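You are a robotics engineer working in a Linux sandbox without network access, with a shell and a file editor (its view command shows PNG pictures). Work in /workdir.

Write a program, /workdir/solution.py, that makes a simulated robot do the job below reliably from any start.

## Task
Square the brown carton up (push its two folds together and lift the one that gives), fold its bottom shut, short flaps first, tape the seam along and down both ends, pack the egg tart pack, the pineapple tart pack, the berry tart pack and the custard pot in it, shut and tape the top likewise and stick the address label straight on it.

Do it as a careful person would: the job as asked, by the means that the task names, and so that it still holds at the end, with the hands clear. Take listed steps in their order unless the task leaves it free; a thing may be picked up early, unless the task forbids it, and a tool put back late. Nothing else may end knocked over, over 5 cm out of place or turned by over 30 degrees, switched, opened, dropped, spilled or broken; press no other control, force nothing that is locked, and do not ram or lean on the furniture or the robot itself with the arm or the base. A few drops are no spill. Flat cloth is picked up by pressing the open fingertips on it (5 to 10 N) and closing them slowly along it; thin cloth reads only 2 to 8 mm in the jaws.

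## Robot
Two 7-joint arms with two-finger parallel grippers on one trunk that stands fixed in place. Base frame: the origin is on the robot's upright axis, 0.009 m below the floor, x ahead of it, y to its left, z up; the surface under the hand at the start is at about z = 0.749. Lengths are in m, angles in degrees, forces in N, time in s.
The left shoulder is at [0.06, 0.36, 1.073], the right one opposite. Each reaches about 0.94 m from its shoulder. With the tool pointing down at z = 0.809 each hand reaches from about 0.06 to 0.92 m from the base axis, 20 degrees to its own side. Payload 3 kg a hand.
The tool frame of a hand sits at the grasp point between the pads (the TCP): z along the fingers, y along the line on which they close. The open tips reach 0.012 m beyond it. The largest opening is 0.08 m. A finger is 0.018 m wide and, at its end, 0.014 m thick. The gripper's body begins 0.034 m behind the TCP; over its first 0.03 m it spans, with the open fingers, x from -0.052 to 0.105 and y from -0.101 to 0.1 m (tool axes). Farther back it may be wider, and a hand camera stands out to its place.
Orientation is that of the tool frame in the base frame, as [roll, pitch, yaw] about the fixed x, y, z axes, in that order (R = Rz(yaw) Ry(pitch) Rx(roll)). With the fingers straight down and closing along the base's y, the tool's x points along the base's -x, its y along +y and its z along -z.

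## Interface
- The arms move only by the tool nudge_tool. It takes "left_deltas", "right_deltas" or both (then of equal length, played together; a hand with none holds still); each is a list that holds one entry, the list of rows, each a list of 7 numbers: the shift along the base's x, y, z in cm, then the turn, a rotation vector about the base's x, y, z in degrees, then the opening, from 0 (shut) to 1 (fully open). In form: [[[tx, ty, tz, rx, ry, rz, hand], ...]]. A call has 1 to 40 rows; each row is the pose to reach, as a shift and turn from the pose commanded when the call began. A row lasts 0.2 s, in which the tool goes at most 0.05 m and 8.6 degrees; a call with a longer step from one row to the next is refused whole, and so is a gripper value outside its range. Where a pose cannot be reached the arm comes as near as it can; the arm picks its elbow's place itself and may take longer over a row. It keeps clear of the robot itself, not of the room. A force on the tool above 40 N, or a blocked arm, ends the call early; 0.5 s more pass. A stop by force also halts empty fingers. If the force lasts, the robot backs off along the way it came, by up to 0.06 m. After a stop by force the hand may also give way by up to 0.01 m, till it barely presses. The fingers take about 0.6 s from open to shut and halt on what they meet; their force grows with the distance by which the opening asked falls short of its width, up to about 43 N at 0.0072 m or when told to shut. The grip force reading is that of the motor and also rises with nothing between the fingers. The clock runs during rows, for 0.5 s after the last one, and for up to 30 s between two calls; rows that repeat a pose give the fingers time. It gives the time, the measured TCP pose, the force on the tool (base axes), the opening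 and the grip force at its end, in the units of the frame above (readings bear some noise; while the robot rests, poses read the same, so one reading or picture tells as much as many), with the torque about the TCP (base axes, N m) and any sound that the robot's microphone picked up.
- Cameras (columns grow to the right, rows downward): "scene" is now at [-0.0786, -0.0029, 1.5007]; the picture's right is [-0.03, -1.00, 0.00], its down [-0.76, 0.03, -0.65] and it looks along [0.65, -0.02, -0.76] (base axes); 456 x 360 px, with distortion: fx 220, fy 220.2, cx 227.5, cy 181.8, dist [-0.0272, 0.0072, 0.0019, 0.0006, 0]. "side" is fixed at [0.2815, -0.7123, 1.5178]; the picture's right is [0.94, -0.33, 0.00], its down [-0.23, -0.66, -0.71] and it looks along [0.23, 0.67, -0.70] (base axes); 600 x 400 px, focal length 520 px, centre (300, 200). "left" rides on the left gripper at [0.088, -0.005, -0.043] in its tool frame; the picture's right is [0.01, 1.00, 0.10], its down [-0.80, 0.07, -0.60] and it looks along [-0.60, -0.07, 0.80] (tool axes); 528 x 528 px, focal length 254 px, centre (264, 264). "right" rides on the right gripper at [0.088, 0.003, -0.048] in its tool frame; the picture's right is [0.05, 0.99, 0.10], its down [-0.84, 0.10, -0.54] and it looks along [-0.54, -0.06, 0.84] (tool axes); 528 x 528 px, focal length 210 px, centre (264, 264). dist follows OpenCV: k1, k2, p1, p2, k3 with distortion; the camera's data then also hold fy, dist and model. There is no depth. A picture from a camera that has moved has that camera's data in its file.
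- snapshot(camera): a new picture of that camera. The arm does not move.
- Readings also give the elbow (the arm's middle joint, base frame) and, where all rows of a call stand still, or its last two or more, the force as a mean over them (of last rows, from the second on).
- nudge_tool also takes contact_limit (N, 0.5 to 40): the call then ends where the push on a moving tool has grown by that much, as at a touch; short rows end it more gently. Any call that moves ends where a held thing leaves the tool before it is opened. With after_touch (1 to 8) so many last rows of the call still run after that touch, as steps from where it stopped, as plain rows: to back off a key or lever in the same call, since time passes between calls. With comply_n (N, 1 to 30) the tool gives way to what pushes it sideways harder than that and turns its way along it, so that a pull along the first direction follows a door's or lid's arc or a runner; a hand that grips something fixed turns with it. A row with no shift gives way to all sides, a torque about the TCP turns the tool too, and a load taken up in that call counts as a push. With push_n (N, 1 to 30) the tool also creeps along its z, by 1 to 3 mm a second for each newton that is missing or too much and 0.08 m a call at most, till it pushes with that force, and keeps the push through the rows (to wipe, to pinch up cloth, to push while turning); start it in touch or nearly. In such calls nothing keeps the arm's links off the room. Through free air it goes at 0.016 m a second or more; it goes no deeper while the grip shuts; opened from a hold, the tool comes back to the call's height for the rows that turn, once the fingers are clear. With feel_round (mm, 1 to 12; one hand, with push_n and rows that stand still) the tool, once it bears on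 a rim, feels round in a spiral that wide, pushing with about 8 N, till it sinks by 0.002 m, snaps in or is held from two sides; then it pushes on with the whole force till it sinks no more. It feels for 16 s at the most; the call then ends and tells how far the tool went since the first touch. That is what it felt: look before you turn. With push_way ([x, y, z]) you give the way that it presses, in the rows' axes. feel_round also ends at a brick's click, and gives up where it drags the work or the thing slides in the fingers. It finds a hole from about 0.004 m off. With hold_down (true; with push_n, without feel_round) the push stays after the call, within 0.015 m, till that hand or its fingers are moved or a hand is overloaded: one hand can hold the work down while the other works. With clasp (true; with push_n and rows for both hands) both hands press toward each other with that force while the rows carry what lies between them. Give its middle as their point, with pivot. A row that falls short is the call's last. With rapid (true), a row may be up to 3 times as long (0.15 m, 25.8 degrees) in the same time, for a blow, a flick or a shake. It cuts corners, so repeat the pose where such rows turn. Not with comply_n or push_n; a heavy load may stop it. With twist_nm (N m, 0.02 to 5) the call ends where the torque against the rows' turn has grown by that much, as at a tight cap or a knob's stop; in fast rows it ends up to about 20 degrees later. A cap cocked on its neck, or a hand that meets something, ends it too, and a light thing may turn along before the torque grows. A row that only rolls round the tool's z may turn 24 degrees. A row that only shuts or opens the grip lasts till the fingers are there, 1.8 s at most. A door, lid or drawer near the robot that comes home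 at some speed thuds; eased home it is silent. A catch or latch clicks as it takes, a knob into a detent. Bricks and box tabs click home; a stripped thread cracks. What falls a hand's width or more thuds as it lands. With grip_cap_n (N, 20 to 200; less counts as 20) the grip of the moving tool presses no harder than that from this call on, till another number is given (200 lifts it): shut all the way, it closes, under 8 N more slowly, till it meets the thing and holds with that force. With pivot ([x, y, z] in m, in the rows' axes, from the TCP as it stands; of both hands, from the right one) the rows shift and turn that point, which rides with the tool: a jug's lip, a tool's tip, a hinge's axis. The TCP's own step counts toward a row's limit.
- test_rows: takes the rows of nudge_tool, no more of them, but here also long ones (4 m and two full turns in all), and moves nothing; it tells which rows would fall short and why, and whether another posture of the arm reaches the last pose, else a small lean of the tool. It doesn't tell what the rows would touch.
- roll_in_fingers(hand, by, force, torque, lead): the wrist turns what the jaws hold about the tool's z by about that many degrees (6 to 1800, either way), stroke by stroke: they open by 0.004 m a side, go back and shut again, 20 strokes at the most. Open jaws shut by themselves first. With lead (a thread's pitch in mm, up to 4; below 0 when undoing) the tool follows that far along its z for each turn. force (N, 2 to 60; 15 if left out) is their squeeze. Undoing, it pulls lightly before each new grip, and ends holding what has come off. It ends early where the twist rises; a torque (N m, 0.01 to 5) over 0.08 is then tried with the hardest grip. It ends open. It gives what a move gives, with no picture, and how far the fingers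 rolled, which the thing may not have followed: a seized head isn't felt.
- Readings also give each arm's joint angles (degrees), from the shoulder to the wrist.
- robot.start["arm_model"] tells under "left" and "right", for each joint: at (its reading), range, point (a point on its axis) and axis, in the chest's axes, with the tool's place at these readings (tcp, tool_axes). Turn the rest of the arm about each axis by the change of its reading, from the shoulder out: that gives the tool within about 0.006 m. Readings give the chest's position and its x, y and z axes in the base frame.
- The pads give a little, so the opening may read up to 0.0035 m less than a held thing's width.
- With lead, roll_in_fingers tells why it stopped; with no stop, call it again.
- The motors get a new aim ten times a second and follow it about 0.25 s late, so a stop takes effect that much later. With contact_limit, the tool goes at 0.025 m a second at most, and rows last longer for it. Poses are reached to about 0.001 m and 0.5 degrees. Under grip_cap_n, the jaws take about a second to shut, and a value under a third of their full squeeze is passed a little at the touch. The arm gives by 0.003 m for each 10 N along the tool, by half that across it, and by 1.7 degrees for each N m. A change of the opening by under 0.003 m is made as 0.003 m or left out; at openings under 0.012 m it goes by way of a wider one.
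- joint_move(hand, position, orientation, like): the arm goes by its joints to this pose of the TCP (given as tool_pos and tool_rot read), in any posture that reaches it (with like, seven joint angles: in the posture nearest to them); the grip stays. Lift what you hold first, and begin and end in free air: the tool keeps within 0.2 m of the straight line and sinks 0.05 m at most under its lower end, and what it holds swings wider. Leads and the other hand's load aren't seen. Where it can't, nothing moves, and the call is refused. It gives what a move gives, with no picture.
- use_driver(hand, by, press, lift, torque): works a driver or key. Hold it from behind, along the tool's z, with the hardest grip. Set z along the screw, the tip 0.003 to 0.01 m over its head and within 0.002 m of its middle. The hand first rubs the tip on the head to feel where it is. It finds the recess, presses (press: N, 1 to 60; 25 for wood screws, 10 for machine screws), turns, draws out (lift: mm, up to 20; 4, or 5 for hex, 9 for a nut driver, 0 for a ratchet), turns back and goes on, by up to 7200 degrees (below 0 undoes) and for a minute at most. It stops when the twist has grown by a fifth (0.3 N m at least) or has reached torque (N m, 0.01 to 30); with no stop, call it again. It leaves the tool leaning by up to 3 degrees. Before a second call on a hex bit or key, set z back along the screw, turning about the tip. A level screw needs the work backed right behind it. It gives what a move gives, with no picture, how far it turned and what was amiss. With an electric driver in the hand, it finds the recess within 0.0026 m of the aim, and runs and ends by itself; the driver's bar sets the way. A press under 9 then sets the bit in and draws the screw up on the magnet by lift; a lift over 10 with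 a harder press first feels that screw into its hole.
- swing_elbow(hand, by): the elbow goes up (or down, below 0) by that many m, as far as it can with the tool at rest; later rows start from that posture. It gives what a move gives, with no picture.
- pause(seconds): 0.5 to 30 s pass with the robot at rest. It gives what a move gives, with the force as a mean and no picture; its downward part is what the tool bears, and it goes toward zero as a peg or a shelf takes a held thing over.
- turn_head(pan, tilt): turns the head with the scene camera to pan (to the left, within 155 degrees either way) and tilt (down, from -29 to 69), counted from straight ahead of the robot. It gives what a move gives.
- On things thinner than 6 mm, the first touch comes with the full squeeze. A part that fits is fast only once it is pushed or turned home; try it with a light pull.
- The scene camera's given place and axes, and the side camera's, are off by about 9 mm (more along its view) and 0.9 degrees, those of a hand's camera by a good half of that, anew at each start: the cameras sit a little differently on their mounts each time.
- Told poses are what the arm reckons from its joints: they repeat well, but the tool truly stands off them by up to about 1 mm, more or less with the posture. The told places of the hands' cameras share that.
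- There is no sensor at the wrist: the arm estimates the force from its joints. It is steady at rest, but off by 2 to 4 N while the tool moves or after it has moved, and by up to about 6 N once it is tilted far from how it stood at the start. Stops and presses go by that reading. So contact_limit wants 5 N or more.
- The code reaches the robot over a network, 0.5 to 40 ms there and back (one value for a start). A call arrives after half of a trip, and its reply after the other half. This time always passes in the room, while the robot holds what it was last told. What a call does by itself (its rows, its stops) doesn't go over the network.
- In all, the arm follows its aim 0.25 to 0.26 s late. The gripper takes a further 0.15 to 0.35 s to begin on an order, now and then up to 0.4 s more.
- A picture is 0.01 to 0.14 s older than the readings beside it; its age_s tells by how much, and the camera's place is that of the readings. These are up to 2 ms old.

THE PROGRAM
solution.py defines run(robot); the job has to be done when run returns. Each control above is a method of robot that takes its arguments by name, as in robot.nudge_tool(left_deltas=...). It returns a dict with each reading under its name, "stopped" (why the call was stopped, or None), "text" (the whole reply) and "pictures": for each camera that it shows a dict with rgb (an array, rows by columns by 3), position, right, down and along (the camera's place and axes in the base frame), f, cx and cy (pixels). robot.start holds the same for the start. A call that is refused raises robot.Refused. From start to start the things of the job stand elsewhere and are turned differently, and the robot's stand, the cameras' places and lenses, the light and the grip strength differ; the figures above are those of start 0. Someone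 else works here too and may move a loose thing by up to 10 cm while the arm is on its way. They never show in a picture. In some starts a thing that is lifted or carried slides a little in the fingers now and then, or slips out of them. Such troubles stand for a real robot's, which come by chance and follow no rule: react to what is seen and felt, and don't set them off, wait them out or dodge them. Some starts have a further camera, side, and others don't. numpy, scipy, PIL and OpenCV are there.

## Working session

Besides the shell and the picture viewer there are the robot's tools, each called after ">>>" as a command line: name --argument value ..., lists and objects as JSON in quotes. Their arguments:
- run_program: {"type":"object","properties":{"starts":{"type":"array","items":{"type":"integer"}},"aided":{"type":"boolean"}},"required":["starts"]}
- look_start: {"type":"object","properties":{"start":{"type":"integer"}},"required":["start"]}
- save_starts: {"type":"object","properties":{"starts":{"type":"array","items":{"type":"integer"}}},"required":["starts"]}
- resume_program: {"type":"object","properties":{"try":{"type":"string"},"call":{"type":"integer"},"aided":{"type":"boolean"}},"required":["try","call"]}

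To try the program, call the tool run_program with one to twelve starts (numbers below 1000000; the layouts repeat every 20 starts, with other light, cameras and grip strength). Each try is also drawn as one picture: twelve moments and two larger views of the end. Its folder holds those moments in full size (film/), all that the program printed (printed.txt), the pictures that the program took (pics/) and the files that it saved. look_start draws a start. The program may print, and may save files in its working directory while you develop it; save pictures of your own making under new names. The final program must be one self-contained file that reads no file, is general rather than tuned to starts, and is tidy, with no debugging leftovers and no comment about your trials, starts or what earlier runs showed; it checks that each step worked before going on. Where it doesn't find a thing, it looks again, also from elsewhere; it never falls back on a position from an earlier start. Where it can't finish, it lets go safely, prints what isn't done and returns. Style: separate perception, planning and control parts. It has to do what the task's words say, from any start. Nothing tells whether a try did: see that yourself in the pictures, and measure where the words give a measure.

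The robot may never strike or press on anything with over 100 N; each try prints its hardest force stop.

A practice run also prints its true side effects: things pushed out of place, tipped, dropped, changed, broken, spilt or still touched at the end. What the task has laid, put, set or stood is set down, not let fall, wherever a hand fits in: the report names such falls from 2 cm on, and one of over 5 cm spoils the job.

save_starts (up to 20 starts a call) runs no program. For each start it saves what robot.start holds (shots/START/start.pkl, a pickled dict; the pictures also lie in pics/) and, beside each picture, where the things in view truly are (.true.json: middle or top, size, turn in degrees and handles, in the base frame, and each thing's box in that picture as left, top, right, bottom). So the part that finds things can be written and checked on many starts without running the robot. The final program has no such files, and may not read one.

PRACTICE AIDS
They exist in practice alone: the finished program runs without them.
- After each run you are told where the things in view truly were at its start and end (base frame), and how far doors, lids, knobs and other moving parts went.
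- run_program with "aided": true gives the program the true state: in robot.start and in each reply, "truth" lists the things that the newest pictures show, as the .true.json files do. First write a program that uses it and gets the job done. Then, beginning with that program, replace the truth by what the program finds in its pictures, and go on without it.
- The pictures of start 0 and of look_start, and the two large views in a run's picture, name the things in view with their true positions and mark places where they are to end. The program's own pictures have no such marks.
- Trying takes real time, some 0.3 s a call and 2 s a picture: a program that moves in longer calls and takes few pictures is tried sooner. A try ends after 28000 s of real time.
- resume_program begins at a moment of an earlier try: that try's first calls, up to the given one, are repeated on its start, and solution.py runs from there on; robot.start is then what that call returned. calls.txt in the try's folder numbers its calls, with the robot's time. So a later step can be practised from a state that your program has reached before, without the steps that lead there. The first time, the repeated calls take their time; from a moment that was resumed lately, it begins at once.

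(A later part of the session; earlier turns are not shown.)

```bash
cd /workdir && cat src/a_geometry.py src/b_models.py
```

```text
"""Erect, pack, tape and label a carton with two arms.

Parts: geometry, the models of the things, perception, planning, control, the steps of the job.
Lengths are in m, angles in degrees, forces in N; a pose is a 4 x 4 matrix in the base frame.
"""
import copy
import itertools
import math

import cv2
import numpy as np
from scipy import ndimage
from scipy.optimize import least_squares
from scipy.sparse.csgraph import dijkstra
from scipy.spatial.transform import Rotation


class Trouble(Exception):
    """A step did not work as it should."""


# ======================================================================================
# Geometry
# ======================================================================================

X, Y, Z = np.eye(3)
ORIGIN = np.zeros(3)
HANDS = ("left", "right")
OTHER = {"left": "right", "right": "left"}
inv, norm = np.linalg.inv, np.linalg.norm


def sin(angle):
    return np.sin(np.radians(angle))


def cos(angle):
    return np.cos(np.radians(angle))


def wrap(angle, period=360):
    return (angle + period / 2) % period - period / 2


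def unit(vector):
    return np.asarray(vector, float) / norm(vector)


def pose(place=ORIGIN, rotation=np.eye(3)):
    frame = np.eye(4)
    frame[:3, :3], frame[:3, 3] = rotation, place
    return frame


def shift(*way):
    return pose(way[0] if len(way) == 1 else way)


def turn(axis, angle, about=ORIGIN):
    rotation = cv2.Rodrigues(unit(axis) * math.radians(angle))[0]
    return pose(about - rotation @ about, rotation)


def flat(x, y, z, yaw):
    """A level frame."""
    return shift(x, y, z) @ turn(Z, yaw)


def aim(place, z_axis, x_hint):
    """The frame with this z axis whose x axis lies nearest to the hint."""
    z_axis = unit(z_axis)
    x_axis = unit(x_hint - z_axis * np.dot(x_hint, z_axis))
    return pose(place, np.column_stack([x_axis, np.cross(z_axis, x_axis), z_axis]))


def at(frame, *points):
    """Carry a point, or an array of points, out of a frame."""
    return np.asarray(points[0] if len(points) == 1 else points, float) @ frame[:3, :3].T + frame[:3, 3]


def yaw_of(frame):
    return math.degrees(math.atan2(frame[1, 0], frame[0, 0]))


def rotation_between(first, second):
    return Rotation.from_matrix(second[:3, :3] @ first[:3, :3].T).as_rotvec(degrees=True)


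def apart(first, second):
    """Distance and angle between two poses."""
    return norm(second[:3, 3] - first[:3, 3]), norm(rotation_between(first, second))


def blend(first, second, part):
    rotation = Rotation.from_rotvec(rotation_between(first, second) * part, degrees=True).as_matrix()
    return pose(first[:3, 3] * (1 - part) + second[:3, 3] * part, rotation @ first[:3, :3])


def subdivide(stages, length, angle):
    """Cut stages ({hand: pose}) into short steps: {hand: poses}. A hand that a stage doesn't name waits."""
    rows = {hand: [frame] for stage in stages[::-1] for hand, frame in stage.items()}
    for stage in stages[1:]:
        legs = {hand: (poses[-1], stage.get(hand, poses[-1])) for hand, poses in rows.items()}
        count = max(1, math.ceil((np.array([apart(*leg) for leg in legs.values()]) / (length, angle)).max() - 1e-6))
        for hand, leg in legs.items():
            rows[hand] += [blend(*leg, (i + 1) / count) for i in range(count)]
    return rows


NO_BALLS = np.zeros((0, 4))
BOX_CORNERS = np.array(list(itertools.product((-1, 1), repeat=3)))
DRUM_CORNERS = np.array([(cos(angle), sin(angle), z) for angle in range(0, 360, 15) for z in (-1, 1)])


class Block:
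    """A box between two corners in a frame, or the upright drum that fits in it."""

    def __init__(self, frame, low, high, drum=False):
        self.frame = frame @ shift((np.array(low) + high) / 2)
        self.half, self.drum = abs(np.array(high) - low) / 2, drum

    def distance(self, points):
        inside = abs((points - self.frame[:3, 3]) @ self.frame[:3, :3])
        beyond = inside - self.half
        if self.drum:
            beyond = np.stack([norm(inside[..., :2], axis=-1) - self.half[0], beyond[..., 2]], -1)
        return norm(np.maximum(beyond, 0), axis=-1) + np.minimum(beyond.max(-1), 0)

    def hides(self, eye, points):
        """Which points lie behind this block, seen from the eye."""
        start, ways = at(inv(self.frame), eye), (points - eye) @ self.frame[:3, :3] + 1e-12
        crossings = np.sort([(side * (self.half + 0.002) - start) / ways for side in (-1, 1)], axis=0)
        enter, leave = crossings[0].max(1), crossings[1].min(1)
        return (0 < leave) & (enter < np.minimum(leave, 1 - 0.012 / norm(ways, axis=1)))

    def corners(self):
        return at(self.frame, (DRUM_CORNERS if self.drum else BOX_CORNERS) * self.half)

    def points(self, pitch, inset=0.0):
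        """A grid of points that fills the block."""
        inner = np.maximum(self.half - inset, 0)
        grid = np.array(list(itertools.product(*(np.linspace(-h, h, math.ceil(2 * h / pitch) + 1) for h in inner))))
        if self.drum:
            grid[:, :2] *= inner[0] / np.maximum(norm(grid[:, :2], axis=1, keepdims=True), inner[0])
        return at(self.frame, grid)

    def balls(self):
        """Balls (x, y, z, radius) that fill the block."""
        radius = np.clip(self.half.min(), 0.006, 0.016)
        return np.insert(self.points(0.036, radius), 3, radius, axis=1)


def carry_balls(frame, balls):
    return np.column_stack([at(frame, balls[:, :3]), balls[:, 3]])


# ======================================================================================
# The things
# ======================================================================================

class Thing:
    """A thing with a frame under its middle, and measures from which its blocks follow."""
    SHIFTS, TURNS = {"x": X, "y": Y, "z": Z}, {"roll": X, "pitch": Y, "yaw": Z}
    period = 180    # the least turn after which it looks the same

    def __init__(self, name, colour, **measures):
        self.name, self.colour, self.measures, self.frame = name, colour, measures, pose()

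    def __getitem__(self, measure):
        return self.measures[measure]

    def blocks(self):
        half = self["length"] / 2, self["width"] / 2
        return [Block(self.frame, (-half[0], -half[1], 0), (*half, self["height"]))]

    def coloured_blocks(self):
        return self.blocks()

    def balls(self):
        return np.vstack([block.balls() for block in self.blocks()])

    def but(self, frame=None, **measures):
        """A copy with another frame or other measures."""
        twin = copy.copy(self)
        twin.frame, twin.measures = self.frame if frame is None else frame, {**self.measures, **measures}
        return twin

    def varied(self, name, steps):
        """A copy with one freedom or measure changed by so many mm or degrees."""
        if name in self.SHIFTS:
            return self.but(self.frame @ shift(self.SHIFTS[name] * steps / 1000))
        if name in self.TURNS:
            return self.but(self.frame @ turn(self.TURNS[name], steps))
        return self.but(**{name: self[name] + steps / (1000 if name in ("length", "width", "height") else 1)})

    def offset_from(self, twin):
        """How far any part of the thing lies from where a copy's frame would put it."""
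        corners = np.vstack([block.corners() for block in self.blocks()])
        return norm(at(twin.frame @ inv(self.frame), corners) - corners, axis=1).max()

    def become(self, twin):
        self.frame, self.measures = twin.frame, twin.measures


class Pack(Thing):
    def __init__(self, name, colour):
        super().__init__(name, colour, length=0.111, width=0.056, height=0.034)


class Pot(Thing):
    period = 15

    def __init__(self):
        super().__init__("custard pot", "blue", width=0.056)

    def __getitem__(self, measure):
        return self.measures["width"]    # it is as tall as it is wide

    def blocks(self, bottom=0.0):
        radius = self["width"] / 2
        return [Block(self.frame, (-radius, -radius, bottom), (radius, radius, self["height"]), drum=True)]

    def coloured_blocks(self):
        return self.blocks(self["height"] - 0.006)

    def offset_from(self, twin):
        return apart(self.frame, twin.frame)[0]


class Gun(Thing):
    """The tape gun on its side, x toward the roller that presses the tape on."""
    period = 360
    MIDDLE, ROLLER = 0.029, np.array([0.141, -0.05, 0.029])

    def __init__(self):
        super().__init__("tape gun", "red to orange", width=0.022)

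    def blocks(self):
        return [Block(self.frame, (-0.151, -0.0285, 0.016), (-0.025, -0.0075, 0.041)),
                Block(self.frame, (-0.0172, -0.044, 0.006), (0.0908, 0.064, 0.055), drum=True),
                Block(self.frame, (0.022, -0.005, 0), (0.052, 0.025, 0.058), drum=True),
                Block(self.frame, (0.08, -0.0625, 0), (0.154, -0.02, 0.055))]

    def coloured_blocks(self):
        return self.blocks()[:2]


class Label(Thing):
    """x points from its free end toward the feeder."""
    FEEDER_HEIGHT = 0.075

    def __init__(self):
        super().__init__("address label", "white", length=0.115, width=0.077, height=0.0002)

    def feeder(self):
        return Block(self.frame, (-0.034, -0.06, -self.FEEDER_HEIGHT), (0.086, 0.06, 0))


class Blank(Thing):
    """The carton while it lies flat, x from fold to fold."""
    FOLD = 0.2

    def __init__(self):
        super().__init__("flat carton", "brown")

    def blocks(self, bottom=0.0):
        return [Block(self.frame, (-0.196, -0.131, bottom), (0.199, 0.131, 0.0115)),
                Block(self.frame, (-self.FOLD, -0.05, bottom), (self.FOLD, 0.05, 0.0115))]

    def coloured_blocks(self):
        return self.blocks(0.006)


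class Carton(Thing):
    """The opened carton, x along its seams.

    `tip` is its turn about x: 0 upright, -90 with its top toward +y, -180 bottom up. `skew` is how far it is
    out of square. The flaps are named by their end and side; 0 is in line with the wall, 90 is shut.
    """
    HALF = np.array([0.1237, 0.0837])
    BOARD, WALL, FLAP = 0.004, 0.101, 0.08
    SIDES = {"+x": 0, "+y": 90, "-x": 180, "-y": 270}

    def __init__(self):
        flaps = {end + side: 0 for end in ("bottom", "top") for side in self.SIDES}
        super().__init__("carton", "brown", tip=-90, skew=0, **flaps)

    def _boards(self, middle):
        boards = []
        for side, angle in self.SIDES.items():
            short = side[1] == "x"
            way = turn(Z, angle)[:3, 0] * (self.HALF[int(not short)] - self.BOARD / 2)
            skew = turn(Z, self["skew"])
            wall = middle @ (shift(way) @ skew if short else shift(at(skew, way))) @ turn(Z, angle)
            corner = np.array([self.BOARD / 2, self.HALF[int(short)] - self.BOARD, self.WALL / 2])
            boards.append(Block(wall, -corner, corner))
            for end, over in (("top", 0), ("bottom", 180)):
                hinge = wall @ turn(X, over) @ shift(0, 0, corner[2] - short * self.BOARD) @ turn(Y, -self[end + side])
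                half = corner[0], corner[1] - short * 0.003
                boards.append(Block(hinge, (-half[0], -half[1], 0), (*half, self.FLAP)))
        return boards

    def middle(self):
        """The frame in the middle between its walls, z toward its top."""
        tipped = turn(X, self["tip"])
        return self.frame @ shift(0, 0, -min(board.corners()[:, 2].min() for board in self._boards(tipped))) @ tipped

    def blocks(self):
        return self._boards(self.middle())

    def bent(self, end, **angles):
        """A copy with the short (x) or long (y) flaps at an end bent to an angle."""
        return self.but(**{end + sign + axis: angle for axis, angle in angles.items() for sign in "+-"})

    def upper_end(self):
        return "bottom" if self["tip"] == -180 else "top"

    def deck(self):
        """The level frame in the middle of its upper face, flaps shut."""
        rise = (self.WALL + self.BOARD) / 2 if self["tip"] % 180 == 0 else self.HALF[1]
        return pose(self.middle()[:3, 3] + rise * Z, self.frame[:3, :3])


class World:
    """What is known of the table and the things on it."""

    def __init__(self):
        self.goods = [Pack("egg tart pack", "yellow"), Pack("pineapple tart pack", "lime"),
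                      Pack("berry tart pack", "pink"), Pot()]
        self.carton, self.gun, self.label = Blank(), Gun(), Label()
        self.table, self.feeder, self.height = None, None, 0.745
        # Until the table has been seen, the arms keep well above it.
        self.fixed = [Block(pose(), (0.2, -1, 0), (1.3, 1, 0.84)), Block(pose(), (0.78, -1, 0), (1.3, 1, 1.02))]
        self.packed, self.held = [], {}    # held: {hand: (thing, the tool's pose in the thing's frame)}

    def loose(self):
        """The things on the table that a hand can set elsewhere."""
        away = self.packed + [thing for thing, _ in self.held.values()]
        return [thing for thing in self.goods + [self.gun] if thing not in away]

    def blocks(self, but_for=None):
        things = self.loose() + [self.carton] if self.table else []
        return [block for thing in things if thing is not but_for for block in thing.blocks()]

    def obstacles(self, but_for=None):
        return self.fixed + self.blocks(but_for)

    def hiding(self, thing):
        """The blocks that may stand between a camera and a thing."""
        return [block for other in self.goods + [self.gun, self.carton] if other is not thing for block in other.blocks()]

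    def load(self, hand):
        """What a hand holds, as balls in its tool frame."""
        if hand not in self.held:
            return NO_BALLS
        thing, grip = self.held[hand]
        return thing.but(inv(grip)).balls()
```

```bash
cd /workdir && cat src/c_perception.py
```

```text
# ======================================================================================
# Perception
# ======================================================================================

CAMERAS = ("left", "right", "scene")
COLOURS = {  # hue, saturation, and brightness in proportion to the table's
    "table": ((115, 200), (0.13, 0.6), (0, 9)), "brown": ((12, 48), (0.22, 1), (0, 9)),
    "yellow": ((36, 62), (0.48, 1), (0, 9)), "lime": ((62, 108), (0.25, 1), (0, 9)),
    "pink": ((-45, -4), (0.25, 0.62), (0, 9)), "blue": ((203, 240), (0.32, 1), (0, 9)),
    "red to orange": ((-14, 39), (0.48, 1), (0, 9)), "white": ((-80, 280), (0, 0.14), (1.3, 9))}
PLACE = ("x", "y", "yaw")
GOOD_FIT = 0.55
CELL = 0.01
TABLE_GRID = np.stack(np.meshgrid(np.arange(0.15, 1.25, CELL), np.arange(-0.8, 0.7, CELL), [0.0], indexing="ij"), -1)[:, :, 0]


class View:
    """A picture without distortion, its camera's frame, and what the robot itself (blocks and balls) covers of it."""

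    def __init__(self, camera, picture, blocks, balls):
        self.camera, self.rgb, self.masks = camera, picture["rgb"], {}
        self.lens = np.array([[picture["f"], 0, picture["cx"] - 0.5],
                              [0, picture.get("fy", picture["f"]), picture["cy"] - 0.5], [0, 0, 1]])
        if "dist" in picture:
            self.rgb = cv2.undistort(self.rgb, self.lens, np.array(picture["dist"]))
        axes = np.column_stack([picture["right"], picture["down"], picture["along"]])
        self.told = self.frame = pose(picture["position"], Rotation.from_matrix(axes).as_matrix())
        covered = np.uint8(self.silhouette(blocks))
        for *centre, radius in balls:
            way = centre - self.frame[:3, 3]
            depth = way @ self.frame[:3, 2]
            if depth > max(radius, 0.4 * norm(way)):
                size = 1.15 * radius * self.lens[0, 0] * norm(way) / depth ** 2
                cv2.circle(covered, self.project(np.array(centre)).astype(int).tolist(), int(size) + 3, 1, -1)
        self.covered = covered > 0

    def correct(self, mount, white):
        self.frame = self.told @ mount
        self.smooth = cv2.GaussianBlur((self.rgb / white).astype(np.float32), (0, 0), 0.7)
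        self.hsv = cv2.cvtColor(self.smooth, cv2.COLOR_RGB2HSV)
        self.hsv[..., 0] = wrap(self.hsv[..., 0] - 100) + 100
        self.masks = {}

    def mask(self, colour):
        if colour not in self.masks:
            low, high = np.array(COLOURS[colour], float).T
            mask = cv2.inRange(self.hsv, low, high) > 0
            self.masks[colour] = mask if colour == "table" else ndimage.binary_fill_holes(mask & ~self.covered)
        return self.masks[colour]

    def project(self, points):
        seen = (points - self.frame[:3, 3]) @ self.frame[:3, :3]
        return seen[..., :2] / np.maximum(seen[..., 2:], 0.002) * self.lens.diagonal()[:2] + self.lens[:2, 2]

    def silhouette(self, blocks):
        mask = np.zeros(self.rgb.shape[:2], np.uint8)
        for block in blocks:
            hull = cv2.convexHull((self.project(block.corners()).clip(-9000, 9000) * 4).astype(np.int32))
            cv2.fillConvexPoly(mask, hull, 1, shift=2)
        return mask > 0

    def distance(self, block):
        return norm(block.frame[:3, 3] - self.frame[:3, 3])


def pick(mask, pixels):
    """A mask's values at pixels, False outside the picture."""
    column, row = np.moveaxis((pixels + 1.5).clip(0, np.array(mask.shape[::-1]) + 1).astype(int), -1, 0)
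    return np.pad(mask, 1)[row, column]


def white_balance(views):
    """The colour that a camera gives to a grey as bright as the table."""
    pixels = np.vstack([view.rgb[::4, ::4].reshape(-1, 3) for view in views]) + 0.5
    bright, white = pixels[(pixels.sum(1) > np.median(pixels.sum(1))) & (pixels.max(1) < 250)], np.ones(3)
    for limit in (0.4, 0.25, 0.15, 0.1):
        grey = bright[(bright / white).min(1) > (1 - limit) * (bright / white).max(1)]
        white = np.median(grey / grey.mean(1, keepdims=True), axis=0)
    hue, saturation, value = cv2.cvtColor((pixels / white).astype(np.float32)[None], cv2.COLOR_RGB2HSV)[0].T
    return white * np.median(value[(abs(hue - 160) < 35) & (saturation > 0.15) & (value > 30)])


def match_features(views):
    """Pairs of rays that seem to show one spot: the numbers of their views (n, 2) and the rays (n, 2, 3)."""
    rays, looks = [], []
    for view in views:
        finder = cv2.SIFT_create(900, contrastThreshold=0.015, enable_precise_upscale=True)
        spots, look = finder.detectAndCompute(cv2.cvtColor(view.rgb, cv2.COLOR_RGB2GRAY), np.uint8(~view.covered))
        rays.append([unit(inv(view.lens) @ (*spot.pt, 1)) for spot in spots])
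        looks.append(np.sqrt(look / look.sum(1, keepdims=True)))
    matches = [((i, j), (rays[i][best.queryIdx], rays[j][best.trainIdx]))
               for i, j in itertools.combinations(range(len(views)), 2)
               for best, second in cv2.BFMatcher().knnMatch(looks[i], looks[j], k=2) if best.distance < 0.78 * second.distance]
    return map(np.array, zip(*matches))


def calibrate(views):
    """How each camera truly sits against its told place: so that matched rays meet."""
    def mounts(errors):
        return {camera: pose(error[:3] * 0.005, Rotation.from_rotvec(error[3:] * 0.5, degrees=True).as_matrix())
                for camera, error in zip(CAMERAS, errors.reshape(-1, 6))}

    def misses(errors):
        mount = mounts(errors)
        frames = np.array([view.told @ mount[view.camera] for view in views])[pairs]
        first, second = np.einsum("nkij,nkj->kni", frames[..., :3, :3], rays)
        across, base = np.cross(first, second), frames[:, 1, :3, 3] - frames[:, 0, :3, 3]
        spread = norm(across, axis=1) + 1e-9
        ranges = [(np.cross(base, ray) * across).sum(1) / spread ** 2 for ray in (second, first)]
        return 230 * (base * across).sum(1) / spread / np.hypot(*ranges), (np.minimum(*ranges) > 0.12) & (spread > 0.05)

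    pairs, rays = match_features(views)
    errors = np.zeros(6 * len(CAMERAS))
    for gate in (15, 4, 1.5):
        miss, plausible = misses(errors)
        good = plausible & (abs(miss) < gate)
        errors = least_squares(lambda e: np.append(misses(e)[0][good], 0.3 * e), errors, loss="cauchy", f_scale=gate / 4).x
    return mounts(errors)


def colour_share(views, colour, points):
    """For each point, in which part of the views that could show it it has this colour."""
    shown, coloured = 0.0, 0.0
    for view in views:
        pixels = view.project(points)
        shown, coloured = shown + pick(~view.covered, pixels), coloured + pick(view.mask(colour), pixels)
    return coloured / np.maximum(shown, (len(views) + 3) / 4)


def guess(thing, views, places):
    """Up to three copies of a thing, placed and turned so that its colour shows all over it and not beside it."""
    def some(points, count):
        return points[np.random.default_rng(0).permutation(len(points))[:count]]

    def share(points, yaw=0):
        return colour_share(views, thing.colour, places[:, None] + at(turn(Z, yaw), points)).mean(1)

    blocks = thing.but(pose()).coloured_blocks()
    within = some(np.vstack([block.points(block.half.max() / 2, 0.004) for block in blocks]), 60)
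    corners = np.vstack([block.corners() for block in blocks])
    low, high = corners.min(0), corners.max(0)
    around = Block(pose(), low - (0.02, 0.02, 0), (*high[:2] + 0.02, low[2])).points(0.02)
    around = some(around[Block(pose(), low, high).distance(around) > 0.015], 30)
    middle = within[np.argsort(norm(within[:, :2], axis=1))[:8]]
    places = places[np.argsort(0.6 * share(around[:8]) - share(middle))[:1000]]
    yaws = yaw_of(thing.frame) + wrap(np.arange(0, thing.period, 15), thing.period)
    scores = np.array([share(within, yaw) - 0.6 * share(around, yaw) for yaw in yaws])
    for _ in range(3):
        if scores.max() > 0.2:
            i, j = np.unravel_index(scores.argmax(), scores.shape)
            yield thing.but(flat(*places[j], yaws[i]))
            scores[np.ix_(abs(wrap(yaws - yaws[i], thing.period)) < 40, norm(places - places[j], axis=1) < 0.04)] = 0


def outline(view, blocks, others):
    """Points along the outline that blocks show, as mixes of their corners, and the outward normals there."""
    corners = [block.corners() for block in blocks]
    pixels, one = view.project(np.vstack(corners)), np.eye(sum(map(len, corners)))
    ahead = (np.vstack(corners) - view.frame[:3, 3]) @ view.frame[:3, 2] > 0.02
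    mixes, normals = [one[:0]], [pixels[:0]]
    for numbers in np.split(np.arange(len(one)), np.cumsum([len(part) for part in corners])[:-1]):
        ring = numbers[cv2.convexHull(np.float32(pixels[numbers]), returnPoints=False)[:, 0]]
        for i, j in zip(ring, np.roll(ring, -1)):
            way = pixels[j] - pixels[i]
            count = min(round(norm(way) / 4), 40)
            if count and ahead[i] and ahead[j]:
                part = (np.arange(count)[:, None] + 0.5) / count
                mixes.append(one[i] * (1 - part) + one[j] * part)
                normals.append(np.tile(unit((way[1], -way[0])), (count, 1)))
    mixes, normals = np.vstack(mixes), np.vstack(normals)
    points = mixes @ np.vstack(corners)
    spots = view.project(points)
    shape = cv2.morphologyEx(np.uint8(view.silhouette(blocks)), cv2.MORPH_CLOSE, np.ones((5, 5))) > 0
    free = pick(~(shape | view.covered), spots + 3 * normals) & pick(~view.covered, spots - 3 * normals)
    for block in others:
        free &= ~block.hides(view.frame[:3, 3], points)
    return mixes[free], normals[free]


def find_edges(view, colour, spots, normals, reach):
    """How many pixels along each normal the colour ends; NaN where it doesn't within reach."""
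    steps = np.arange(-reach - 3, reach + 4)
    lines = np.float32(spots[:, None] + steps[:, None] * normals[:, None])
    ending = ndimage.correlate1d(np.float32(pick(view.mask(colour), lines)), (1, 1, 1, 0, -1, -1, -1), axis=1)
    contrast = norm(np.gradient(cv2.remap(view.smooth, lines, None, cv2.INTER_LINEAR, borderMode=cv2.BORDER_REPLICATE), axis=1), axis=2)
    score = ((ending >= 2) * contrast * (1 - 0.5 * abs(steps) / reach))[:, 3:-3]
    best = score.argmax(1) + 3
    before, peak, after = (contrast[np.arange(len(spots)), best + k] for k in (-1, 0, 1))
    fraction = ((after - before) / np.maximum(4 * peak - 2 * before - 2 * after, 1e-6)).clip(-1, 1)
    return np.where(score.max(1) > 0, steps[best] + fraction, np.nan)


def fit(thing, views, freedoms, others=(), reaches=(0.025, 0.015, 0.008, 0.004, 0.004)):
    """A copy of the thing whose outline lies on the pictures' edges, and the part of the outline that does."""
    def corners_of(twin):
        return np.vstack([block.corners() for block in twin.coloured_blocks()])

    nearest = [min(map(view.distance, thing.coloured_blocks())) for view in views]
    for reach in reaches:
        blocks, corners = thing.coloured_blocks(), corners_of(thing)
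        variants = np.array([corners_of(thing.varied(name, 1)) for name in freedoms])
        slopes, gaps = [np.zeros((0, len(freedoms)))], [np.zeros(0)]
        for view, near in zip(views, nearest):
            mixes, normals = outline(view, blocks, others)
            if len(mixes):
                spots = view.project(mixes @ corners)
                gaps.append(find_edges(view, thing.colour, spots, normals, max(2, round(reach * view.lens[0, 0] / near))))
                slopes.append(((view.project(mixes @ variants) - spots) * normals).sum(2).T)
        slopes, gaps, change = np.vstack(slopes), np.nan_to_num(np.hstack(gaps), nan=1e4), np.zeros(len(freedoms))
        for scale in np.geomspace(reach * 400, reach * 150, 6):
            weighted = slopes.T / (1 + ((gaps - slopes @ change) / scale) ** 2) * (gaps < 1e3)
            change = np.linalg.solve(weighted @ slopes + 0.05 * np.eye(len(freedoms)), weighted @ gaps)
        for name, steps in zip(freedoms, change):
            thing = thing.varied(name, steps)
    return thing, (abs(gaps - slopes @ change) < 2).sum() / (len(gaps) + 4)


def find_table(views, height):
    """The table, as a block whose x axis points away from the robot."""
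    green = ndimage.binary_opening(colour_share(views, "table", TABLE_GRID + height * Z) > 0.45)
    if not green.any():
        raise Trouble("the table is not to be seen")
    parts = ndimage.label(ndimage.binary_dilation(green, iterations=5))[0] * green
    cells = TABLE_GRID[parts == np.bincount(parts[green]).argmax()]
    frame = turn(Z, wrap(cv2.minAreaRect(np.float32(cells[:, :2]))[2], 90))
    cells = at(inv(frame), cells)
    return Block(frame, cells.min(0), cells.max(0) + height * Z)


class Clutter:
    """Whatever stands on the table without being part of the job.

    Space counts as taken unless a picture shows the table or a known thing through it.
    """
    LAYERS = 30

    def __init__(self, views, table, known):
        self.origin = TABLE_GRID[0, 0] + 2 * table.half[2] * Z
        cells = TABLE_GRID + self.origin[2] * Z
        green = [ndimage.binary_opening(view.mask("table") & ~view.covered) for view in views]
        bare = np.any([pick(mask, view.project(cells)) for view, mask in zip(views, green)], axis=0)
        under = np.min([block.distance(TABLE_GRID + block.frame[2, 3] * Z) for block in known], axis=0) < 0.018
        doubtful = ndimage.binary_opening((table.distance(cells - 0.1 * Z) < -0.01) & ~bare & ~under, np.ones((3, 3)))
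        stacks = cells[doubtful][:, None] + np.arange(self.LAYERS)[:, None] * CELL * Z
        before_table = np.any([pick(mask, view.project(stacks)) for view, mask in zip(views, green)], axis=0)
        before_known = np.any([pick(view.silhouette(known), view.project(stacks)) for view in views], axis=0)
        empty = np.maximum.accumulate(before_table, axis=1) | before_known
        taken = np.zeros(bare.shape + (self.LAYERS + 14,), bool)
        taken[doubtful, :self.LAYERS] = np.maximum.accumulate(~empty[:, ::-1], axis=1)[:, ::-1]
        taken[-1] = True
        self.field = (ndimage.distance_transform_edt(~taken) - 0.5) * CELL

    def distance(self, points):
        return ndimage.map_coordinates(self.field, np.moveaxis(points - self.origin, -1, 0) / CELL, order=1, mode="nearest")


def recognise(world, thing, views, freedoms=PLACE, anywhere=False):
    """Update a thing from pictures, seeking it where it was or anywhere on the table. True if it is found."""
    starts = [thing]
    if anywhere:
        level = world.height + (thing.FEEDER_HEIGHT if thing is world.label else 0)
        starts = guess(thing, views, TABLE_GRID[world.table.distance(TABLE_GRID + 0.5 * Z) < 0.03] + level * Z)
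    fits = [fit(start, views, freedoms, world.hiding(thing)) for start in starts]
    twin, score = max(fits, key=lambda found: found[1], default=(None, 0))
    if score > GOOD_FIT:
        thing.become(twin)
    return score > GOOD_FIT


def take_stock(world, views):
    """Fill in the world from pictures of the whole table. Gives the names of the things that they don't show."""
    world.table = find_table(views, world.height)
    known_size = [world.gun, world.label, world.carton]
    missing = [thing.name for thing in known_size if not recognise(world, thing, views, PLACE + ("z",), anywhere=True)]
    if missing:
        return missing
    levels = np.array([thing.frame[2, 3] for thing in known_size]) - (0, Label.FEEDER_HEIGHT, 0)
    world.height = np.median(levels)
    for thing in world.goods:
        if not recognise(world, thing, views, PLACE + tuple(thing.measures), anywhere=True):
            missing.append(thing.name)
    if missing:
        return missing
    for thing, level in zip(known_size, levels):
        thing.frame = shift(0, 0, world.height - level) @ thing.frame
        recognise(world, thing, views)
    table = world.table = find_table(views, world.height)
    feeder = world.feeder = world.label.feeder()
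    side_table = Block(table.frame, table.half * (-1, 1, -1) + 0.02 * Y, table.half + (0, 0.6, 0.06))
    world.fixed = [table, side_table, feeder, Clutter(views, table, world.blocks() + world.label.blocks() + [feeder])]
    return []
```

```bash
cd /workdir && cat src/d_planning.py src/e_ways.py
```

```text
# ======================================================================================
# Planning: the arms' kinematics, clearance, postures and routes
# ======================================================================================

JOINT_LOW = np.array([-164, -99, -164, 6, -164, -33, -209.0])
JOINT_HIGH = np.array([164, 99, 164, 174, 164, 179, 119.0])
MIRROR = {"left": -1, "right": 1}
SHOULDER = {"left": np.array([0.06, 0.36, 1.073]), "right": np.array([0.06, -0.36, 1.073])}
UPPER_ARM, FOREARM, ELBOW_OFFSET, WRIST_OFFSET, TOOL_LENGTH = 0.316, 0.384, 0.0825, 0.088, 0.207
LINKS = np.array([(0, 0, 0), (0, 0, 0), (0, 0, UPPER_ARM), (ELBOW_OFFSET, 0, 0), (-ELBOW_OFFSET, 0, FOREARM),
                  (0, 0, 0), (-WRIST_OFFSET, 0, 0)])
PARKED = np.array([-8, -38, 0, 135, 0, 83, -10.0])
WIDEST = 0.08          # the largest opening
TIP = 0.012            # the fingertips beyond the TCP
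FINGER_HALF = 0.009    # half a finger's width, along the tool's x
FINGER_THICK = 0.014   # along the tool's y
PALM_BALLS = np.array([(0, y, z, 0.023) for y in (-0.08, -0.055, -0.028, 0, 0.028, 0.055, 0.08) for z in (-0.058, -0.088)]
                      + [(0.088, 0, -0.061, 0.021), (0.088, 0, -0.09, 0.018), (0.07, 0, -0.125, 0.03),
                         (-0.036, 0, -0.06, 0.017), (-0.036, 0, -0.09, 0.017), (0, 0.065, -0.125, 0.028)])
ARM_RADII = np.array([0.065, 0.062, 0.062, 0.062, 0.06, 0.06, 0.055, 0.036, 0.036, 0.058, 0.055, 0.05, 0.05, 0.05, 0.048])
ROBOT_BLOCKS = [Block(pose(), (-0.3, -0.5, 0), (0.2, 0.5, 0.75)), Block(pose(), (-0.22, -0.1, 0), (-0.02, 0.1, 1.6))]


def hand_balls(opening, load=NO_BALLS):
    """The hand and what it carries, as balls in the tool frame."""
    side = (opening + FINGER_THICK) / 2
    fingers = [(0, s * (side + out), z, radius) for s in (-1, 1)
               for out, z, radius in ((0, 0.004, 0.008), (0, -0.008, 0.009), (0.004, -0.025, 0.012))]
    return np.vstack([fingers, PALM_BALLS, load])


def hand_blocks(tool, opening):
    """The hand as its own camera sees it."""
    fingers = [Block(tool, (-0.013, s * (opening / 2 - 0.004), back), (0.013, s * (opening / 2 + thick), front))
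               for s in (-1, 1) for thick, back, front in ((0.02, -0.02, 0.016), (0.034, -0.04, -0.012))]
    return fingers + [Block(tool, (-0.025, -0.1, -0.06), (0.025, 0.1, -0.032))]


def clearance(centres, radii, blocks):
    """The least distance between balls (..., n, 3) and blocks."""
    return np.min([(block.distance(centres) - radii).min(-1) for block in blocks], axis=0)


def path_clearance(poses, balls, blocks):
    """The same for balls that ride with the tool through some poses."""
    return clearance(np.array([at(frame, balls[:, :3]) for frame in poses]), balls[:, 3], blocks).min()


def spin(axis, angles):
    """Rotation matrices about a coordinate axis; angles in radians."""
    i, j = (axis + 1) % 3, (axis + 2) % 3
    matrices = np.zeros(angles.shape + (3, 3))
    matrices[..., axis, axis] = 1
    matrices[..., i, i] = matrices[..., j, j] = np.cos(angles)
    matrices[..., j, i], matrices[..., i, j] = np.sin(angles), -np.sin(angles)
    return matrices


def forward(hand, joints):
    """For postures (n, 7): the TCP, the tool's axes, and a point on and the axis of each joint."""
    angles, mirror = np.radians(joints), MIRROR[hand]
    point, axes = np.tile(SHOULDER[hand], (len(joints), 1)), np.tile(np.eye(3), (len(joints), 1, 1))
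    points, hinges = [], []
    for j, link in enumerate(LINKS):
        point = point + axes @ link
        points.append(point)
        hinges.append(axes[:, :, 1] if j % 2 else mirror * axes[:, :, 2])
        axes = axes @ (spin(1, angles[:, j]) if j % 2 else spin(2, mirror * angles[:, j]))
    return point + TOOL_LENGTH * axes[:, :, 2], axes, np.stack(points, 1), np.stack(hinges, 1)


def tool_pose(hand, joints):
    tcp, axes, _, _ = forward(hand, joints[None])
    return pose(tcp[0], axes[0])


def postures(hand, target, step=3.0):
    """All postures that reach a pose, one family member for each step of the last joint."""
    mirror = MIRROR[hand]
    q7 = np.radians(np.arange(JOINT_LOW[6], JOINT_HIGH[6], step))
    axes6 = target[:3, :3] @ spin(2, -mirror * q7)
    wrist = at(target, 0, 0, -TOOL_LENGTH) + WRIST_OFFSET * axes6[:, :, 0] - SHOULDER[hand]
    upper, fore = math.hypot(ELBOW_OFFSET, UPPER_ARM), math.hypot(ELBOW_OFFSET, FOREARM)
    found = []
    with np.errstate(invalid="ignore"):
        q4 = (math.atan2(ELBOW_OFFSET, UPPER_ARM) + math.atan2(ELBOW_OFFSET, FOREARM)
              + np.arccos(((wrist ** 2).sum(1) - upper ** 2 - fore ** 2) / (2 * upper * fore)))
        wrist4 = spin(1, -q4) @ (LINKS[2] + LINKS[3]) + LINKS[4]
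        wrist6 = np.einsum("nij,ni->nj", axes6, wrist)
        roll = np.arcsin(-wrist6[:, 1] / wrist4[:, 0])
        for q5, s in itertools.product((roll, np.pi - roll), (1, -1)):
            q6 = np.arctan2(wrist4[:, 0] * np.cos(q5), wrist4[:, 2]) - np.arctan2(wrist6[:, 0], wrist6[:, 2])
            axes3 = axes6 @ spin(1, -q6) @ spin(2, -q5) @ spin(1, -q4)
            q1, q3 = np.arctan2(s * axes3[:, 1, 2], s * axes3[:, 0, 2]), np.arctan2(s * axes3[:, 2, 1], -s * axes3[:, 2, 0])
            found.append(np.column_stack([mirror * q1, s * np.arccos(axes3[:, 2, 2]), mirror * q3, q4, mirror * q5, q6, q7]))
        middle = (JOINT_LOW + JOINT_HIGH) / 2
        joints = wrap(np.degrees(np.vstack(found)) - middle) + middle
        return joints[((joints > JOINT_LOW) & (joints < JOINT_HIGH)).all(1) & (abs(joints[:, 2]) < 110)]


def follow(hand, joints, poses):
    """How the arm follows poses from each of these postures (n, 7): (n, poses, 7), and its worst miss."""
    track, miss = [], np.zeros(len(joints))
    for target in poses:
        for _ in range(3):
            tcp, axes, points, hinges = forward(hand, joints)
            error = np.hstack([target[:3, 3] - tcp, 0.15 * np.cross(axes.transpose(0, 2, 1), target[:3, :3].T).sum(1)])
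            jacobian = np.concatenate([np.cross(hinges, tcp[:, None] - points), 0.3 * hinges], 2)
            gain = np.linalg.solve(jacobian.transpose(0, 2, 1) @ jacobian + 1e-4 * np.eye(6), error[..., None])
            joints = joints + np.degrees((jacobian @ gain)[..., 0])
        miss = np.maximum(miss, norm(error, axis=1))
        track.append(joints)
    return np.stack(track, 1), miss


def body_balls(hand, joints, tool_balls):
    """Centres (..., n, 3) and radii of the balls that stand for an arm and its hand."""
    tcp, axes, points, hinges = forward(hand, joints.reshape(-1, 7))
    shoulder, elbow, wrist = points[:, 0], points[:, 3], points[:, 4]
    upper, fore, elbow_axis, wrist_axis = MIRROR[hand] * hinges[:, 2], MIRROR[hand] * hinges[:, 4], hinges[:, 3], hinges[:, 5]
    arm = [shoulder + 0.12 * upper, shoulder + 0.22 * upper, elbow + 0.045 * elbow_axis, elbow - 0.045 * elbow_axis]
    arm += [wrist - back * fore - out * wrist_axis for back, out in
            ((0.3, 0), (0.23, 0), (0.18, 0.04), (0.12, 0.08), (0.07, 0.09), (0, 0.072), (0, 0.02), (0, 0))]
    arm += [tcp - back * axes[:, :, 2] for back in (0.242, 0.192, 0.142)]
    centres = np.concatenate([np.stack(arm, 1), tcp[:, None] + tool_balls[:, :3] @ axes.transpose(0, 2, 1)], 1)
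    return centres.reshape(joints.shape[:-1] + (-1, 3)), np.concatenate([ARM_RADII, tool_balls[:, 3]])


def gap_between(first, second):
    """The least distance between two sets of body balls."""
    (a, a_radii), (b, b_radii) = first, second
    square = (a ** 2).sum(-1)[..., :, None] + (b ** 2).sum(-1)[..., None, :] - 2 * a @ np.swapaxes(b, -1, -2)
    return (np.sqrt(np.maximum(square, 0)) - a_radii[:, None] - b_radii).min((-1, -2))


def column_gap(centres, radii):
    """The least distance of forearm, hand and load from the columns that carry the shoulders."""
    centres, radii = centres[..., 6:, :], radii[6:]
    gaps = []
    for shoulder in SHOULDER.values():
        way = centres - shoulder
        way[..., 2] = np.maximum(way[..., 2], 0)
        gaps.append((norm(way, axis=-1) - radii - 0.11).min(-1))
    return np.minimum(*gaps)


def shortfall(value, wanted):
    """0 where a margin is as large as wanted, 1 where it is used up, and growing from there."""
    return np.maximum(1 - value / wanted, 0) ** 2


def rate_postures(hand, poses, now, tool_balls, blocks):
    """Postures to start a stroke in, best first: their tracks and costs (under 1 is feasible)."""
    starts = postures(hand, poses[0])
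    if len(starts) < 30:
        starts = postures(hand, poses[0], 0.7)
    if not len(starts):
        return np.zeros((0, len(poses), 7)), np.zeros(0)
    tracks, miss = follow(hand, starts, poses)
    margins = np.minimum(tracks - JOINT_LOW, JOINT_HIGH - tracks)
    margins[..., 3] = np.minimum(tracks[..., 3] - 35, 2 * (JOINT_HIGH[3] - tracks[..., 3]))
    centres, radii = body_balls(hand, tracks, tool_balls)
    links = clearance(centres[..., :len(ARM_RADII), :], ARM_RADII, blocks + ROBOT_BLOCKS).min(1)
    jerk = abs(np.diff(tracks, axis=1, prepend=tracks[:, :1])).max((1, 2))
    costs = (shortfall(margins.min((1, 2)) - 4, 22) + shortfall(links, 0.05) + miss * 500 + shortfall(45 - jerk, 25)
             + shortfall(column_gap(centres, radii).min(1), 0.05)
             + 0.001 * abs(tracks[..., 1:3]).max(1).sum(1) / 2 + 0.0003 * abs(starts - now).sum(1))
    order = np.argsort(costs)
    return tracks[order], costs[order]


def plan_stroke(stages, joints, tool_balls, blocks, alone=False):
    """The best postures to follow stages from, and the cost. A hand that they don't name stays."""
    rows = subdivide(stages, 0.04, 10)
    rated = {hand: rate_postures(hand, rows[hand], joints[hand], tool_balls[hand], blocks) for hand in rows}
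    if not all(len(costs) for _, costs in rated.values()):
        return None, math.inf
    if alone:
        return {hand: rated[hand][0][0, 0] for hand in rows}, max(rated[hand][1][0] for hand in rows)
    options = {}
    for hand in HANDS:
        tracks, costs = rated.get(hand, (joints[hand][None, None], np.zeros(1)))
        count = max(1, int((costs < costs[0] + 0.7).sum()))
        picks = np.unique((np.linspace(0, 1, 16) ** 2 * (count - 1)).astype(int))
        options[hand] = [(tracks[i, 0], costs[i], body_balls(hand, tracks[i], tool_balls[hand])) for i in picks]
    best = None, math.inf
    for left, right in itertools.product(options["left"], options["right"]):
        cost = norm([left[1], right[1], shortfall(gap_between(left[2], right[2]).min() + 0.015, 0.08)], 4)
        if cost < best[1]:
            best = {hand: start for hand, start in zip(HANDS, (left[0], right[0])) if hand in rows}, cost
    return best


def plan_route(hand, start, goal, tool_balls, other_arm, blocks):
    """Postures that lead from start to goal in straight joint moves clear of everything, or None."""
    def room(joints):
        centres, radii = body_balls(hand, joints, tool_balls)
        return np.min([clearance(centres, radii, blocks + ROBOT_BLOCKS), column_gap(centres, radii),
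                       gap_between((centres, radii), other_arm) - 0.01], axis=0)

    def free(joints):
        wanted = [np.minimum(0.035, left - 0.003 + 0.001 * abs(joints - end).max(1)) for end, left in zip(ends, room_at_ends)]
        return room(joints) >= np.minimum(*wanted)

    def leg_is_free(i, j):
        return free(np.linspace(nodes[i], nodes[j], int(abs(nodes[i] - nodes[j]).max() / 2.5) + 2)).all()

    ends = np.array([start, goal])
    room_at_ends, nodes = room(ends), ends
    if leg_is_free(0, 1):
        return [goal]
    raised = [follow(hand, end[None], [shift(0, 0, 0.04 * k) @ tool_pose(hand, end) for k in range(1, 7)])[0][0, 1::2]
              for end in ends]
    random = np.random.default_rng(0)
    mixes = random.dirichlet((1, 1, 0.7), 90) @ [start, goal, PARKED] + random.normal(0, 18, (90, 7))
    extra = np.clip(np.vstack(raised + [PARKED, mixes]), JOINT_LOW + 6, JOINT_HIGH - 6)
    nodes = np.vstack([ends, extra[free(extra) & (extra[:, 3] > 45)]])
    lengths = norm((nodes[:, None] - nodes) * (1, 1, 1, 1, 0.6, 0.6, 0.4), axis=2) + 20
    checked = set()
    while True:
        total, previous = dijkstra(lengths, indices=1, return_predecessors=True)
        if math.isinf(total[0]):
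            return None
        way = [0]
        while way[-1] != 1:
            way.append(previous[way[-1]])
        for i, j in zip(way, way[1:]):
            if (i, j) not in checked and not leg_is_free(i, j):
                lengths[i, j] = lengths[j, i] = 0
                break
            checked.add((i, j))
        else:
            return list(nodes[way[1:]])


def short_legs(hand, start, goal):
    """Split a straight joint move into legs on which the tool keeps close to a straight line."""
    tcp = forward(hand, np.linspace(start, goal, 11))[0]
    stray = norm(tcp - np.linspace(tcp[0], tcp[-1], 11), axis=1).max()
    if stray < 0.1 and tcp[:, 2].min() > min(tcp[0, 2], tcp[-1, 2]) - 0.02 and abs(goal - start).max() < 110:
        return [goal]
    middle = (start + goal) / 2
    return short_legs(hand, start, middle) + short_legs(hand, middle, goal)


# ======================================================================================
# Planning: where to work, how to take hold, and where to set things aside
# ======================================================================================

WORK_PLACE = flat(0.548, -0.078, 0, -64)    # the middle of the region in which both arms reach all round a carton
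AT_REST = dict.fromkeys(HANDS, PARKED)
WRIST_BALLS = np.array([(0, 0, -back, 0.05) for back in (0.142, 0.192, 0.242)])


def swept(stroke, tool_balls, cartons=()):
    """The space near the table that the hands pass through and that these cartons take, as balls."""
    space = np.vstack([carry_balls(frame, np.vstack([tool_balls[hand], WRIST_BALLS]))
                       for hand, poses in subdivide(whole(stroke), 0.015, 8).items() for frame in poses]
                      + [carton.balls() for carton in cartons])
    return space[space[:, 2] - space[:, 3] < 1.03]


def room_in(space, blocks):
    return clearance(space[:, :3], space[:, 3], blocks) if len(space) else math.inf


def free_places(world, thing, needed, wanted):
    """Frames for a thing on the bare table, outside the space that is needed; best outside the wanted one, and near."""
    cells = TABLE_GRID[::2, ::2].reshape(-1, 3) + world.height * Z
    cells = cells[(cells[:, 0] > 0.3) & (cells[:, 0] < 0.82) & (world.table.distance(cells - 0.3 * Z) < -0.02)]
    is_gun, rated = thing is world.gun, []
    needed, wanted = (BallField(space, world.height) for space in (needed, wanted))
    for yaw in range(-45, 46, 15) if is_gun else yaw_of(thing.frame) + wrap(np.arange(0, thing.period, 30), thing.period):
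        balls = thing.but(turn(Z, yaw)).balls()
        centres, radii = cells[:, None] + balls[:, :3], balls[:, 3]
        on_table = world.table.distance(centres[:, balls[:, 2] - radii < 0.01] - 0.3 * Z).max(1) < -0.02
        room = clearance(centres, radii, world.obstacles(thing)[1:])
        costs = (norm(cells - thing.frame[:3, 3], axis=1) + abs(wrap(yaw - yaw_of(thing.frame))) / 900
                 + 0.5 * shortfall(room, 0.05) + 0.5 * (clearance(centres, radii, [wanted]) < 0.015))
        free = on_table & (room > 0.02) & (clearance(centres, radii, [needed]) > 0.018)
        rated += [(cost, *cell, yaw) for cost, cell in zip(costs[free], cells[free])]
    return [flat(*place) for _, *place in sorted(rated)]


class BallField:
    """The distance from the ground under many balls, as far as they come near the table."""

    def __init__(self, balls, height):
        free = np.ones(TABLE_GRID.shape[:2], bool)
        for x, y, _, radius in balls[balls[:, 2] - balls[:, 3] < height + 0.07]:
            free &= np.hypot(TABLE_GRID[..., 0] - x, TABLE_GRID[..., 1] - y) > radius
        self.field = ndimage.distance_transform_edt(free) * CELL if not free.all() else free * 1.0

    def distance(self, points):
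        cells = np.moveaxis(points - TABLE_GRID[0, 0], -1, 0)[:2] / CELL
        return ndimage.map_coordinates(self.field, cells, order=1, mode="nearest")


def hands_with(opening, load=NO_BALLS):
    return {"left": hand_balls(opening), "right": hand_balls(opening, load)}


def difficulty(stroke, tool_balls, obstacles, cartons=()):
    """How hard a stroke is to reach, and to keep clear of the obstacles on the table (under 1 is feasible)."""
    tightness = shortfall(room_in(swept(stroke, tool_balls, cartons), obstacles[1:]), 0.02)
    return tightness if tightness >= 1 else max(tightness, plan_stroke(whole(stroke), AT_REST, tool_balls, obstacles)[1])


def lying_place(frame):
    """Where the carton lies before it is tipped onto its bottom in this frame."""
    return frame @ shift(0, 0.05, 0)


def demands(frame):
    """The strokes that need most reach and room at a work place: (stroke, tool balls, cartons)."""
    tube, with_gun = Carton().but(frame), hands_with(0.03, Gun().but(inv(GUN_GRIP)).balls())
    taped = tube.but(tip=-180).bent("bottom", x=90, y=90)
    lying, upright = taped.but(lying_place(frame), tip=-270), taped.but(tip=-360).bent("top", y=-60)
    yield taping(taped), with_gun, []
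    yield taping(upright), with_gun, [upright]
    for stroke_of, start, goal in ((clasping, tube, tube.but(tip=-180)), (clasping, taped, lying),
                                   (tipping, lying, taped.but(tip=-360))):
        yield stroke_of(start, goal), hands_with(0.04), carry_path(start, goal, 0)[::3]
    yield splaying(upright), hands_with(0.06), []
    yield folding_longs(upright, -62, True), hands_with(0.02), []


def choose_work_place(world):
    """The carton's frame for the work on it."""
    def cost(frame):
        return max(difficulty(stroke, balls, world.fixed + world.label.blocks(), cartons)
                   for stroke, balls, cartons in demands(frame))

    rated = []
    for x, y in sorted(itertools.product((0, 0.015, -0.015), (0, -0.02, 0.02, -0.04)), key=norm):
        frame = up(world.height) @ WORK_PLACE @ shift(x, y, 0)
        rated.append((cost(frame), frame))
        if rated[-1][0] < 0.7:
            break
    return min(rated, key=lambda option: option[0])[1]


def choose_grip(world, thing, joints):
    """The hand, grip and opening with which a thing is best taken."""
    options, candidates = [], grips(thing)
    for (rank, grip), opening in itertools.product(enumerate(candidates), opening_for(thing) - np.array([0, 0.006])):
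        way_up, balls = [up(height) @ thing.frame @ grip for height in (0, 0.015, 0.04, 0.09)], hand_balls(opening, WRIST_BALLS)
        if path_clearance(way_up, balls, world.fixed[1:] + world.carton.blocks()) > 0:
            crowding = min(shortfall(path_clearance(way_up, balls, world.obstacles(thing)[1:]) + 0.002, 0.008), 2)
            options.append((crowding + 0.6 * rank / len(candidates) + 30 * (opening_for(thing) - opening), grip, opening))
    best = 9, None
    for cost, grip, opening in sorted(options, key=lambda option: option[0]):
        for hand in ["right"] if thing is world.gun else HANDS:
            if cost < best[0]:
                stages = whole(setting_down(hand, thing.frame @ grip))
                reach = plan_stroke(stages, joints, hands_with(opening), world.obstacles(), alone=True)[1]
                if reach < 0.9 and cost + reach < best[0]:
                    best = cost + reach, (hand, grip, opening)
    if best[1] is None:
        raise Trouble("no hand can get at the " + thing.name)
    return best[1]


def label_spot(carton, heading):
    """On the near long flap, the label's long side along the seam."""
    return carton.deck() @ shift(0, -0.037, 0) @ turn(Z, 0 if heading > 0 else 180)


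def choose_label_hold(world, carton):
    """The hold on the label, and the hand's slope at the feeder, with the carton standing so; or None."""
    obstacles = [block for block in world.fixed if block is not world.feeder]
    for limit, square, slope, side, camera_side in itertools.product((0.5, 0.9), (90, 75, 60), (28, 42), (1, -1), (-1, 1)):
        hold = side * square, side * camera_side
        peel = peeling(world.label, hold, slope)
        if (room_in(swept(peel, {"right": PALM_BALLS}), [world.feeder]) > 0.004
                and difficulty(peel, hands_with(0.04), obstacles + carton.blocks()) < limit
                and difficulty(sticking(label_spot(carton, hold[0]), hold, 10), hands_with(0.03), obstacles) < limit):
            return hold, slope
    return None


def choose_label_place(world, gun_at_home):
    """The shut carton, turned so that the label can be laid on it, and clear of the place where the gun belongs."""
    gun_space = np.vstack([gun_at_home.balls(), swept(setting_down("right", gun_at_home.frame @ GUN_GRIP), hands_with(0.05))])
    options = []
    for x, y, yaw in itertools.product((0.56, 0.52, 0.6, 0.48), (-0.05, -0.01, 0.03, 0.07), (-22, -10, -34)):
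        goal = world.carton.but(flat(x, y, world.height, yaw))
        if room_in(gun_space, goal.blocks()) > 0.012:
            options.append((norm([x - 0.56, y + 0.04, (yaw + 22) / 400]), goal))
    for _, goal in sorted(options, key=lambda option: option[0]):
        if (difficulty(clasping(world.carton, goal), hands_with(0.06), world.fixed, carry_path(world.carton, goal, 0)) < 0.7
                and choose_label_hold(world, goal)):
            return goal
    raise Trouble("there is no place to label the carton in")
```

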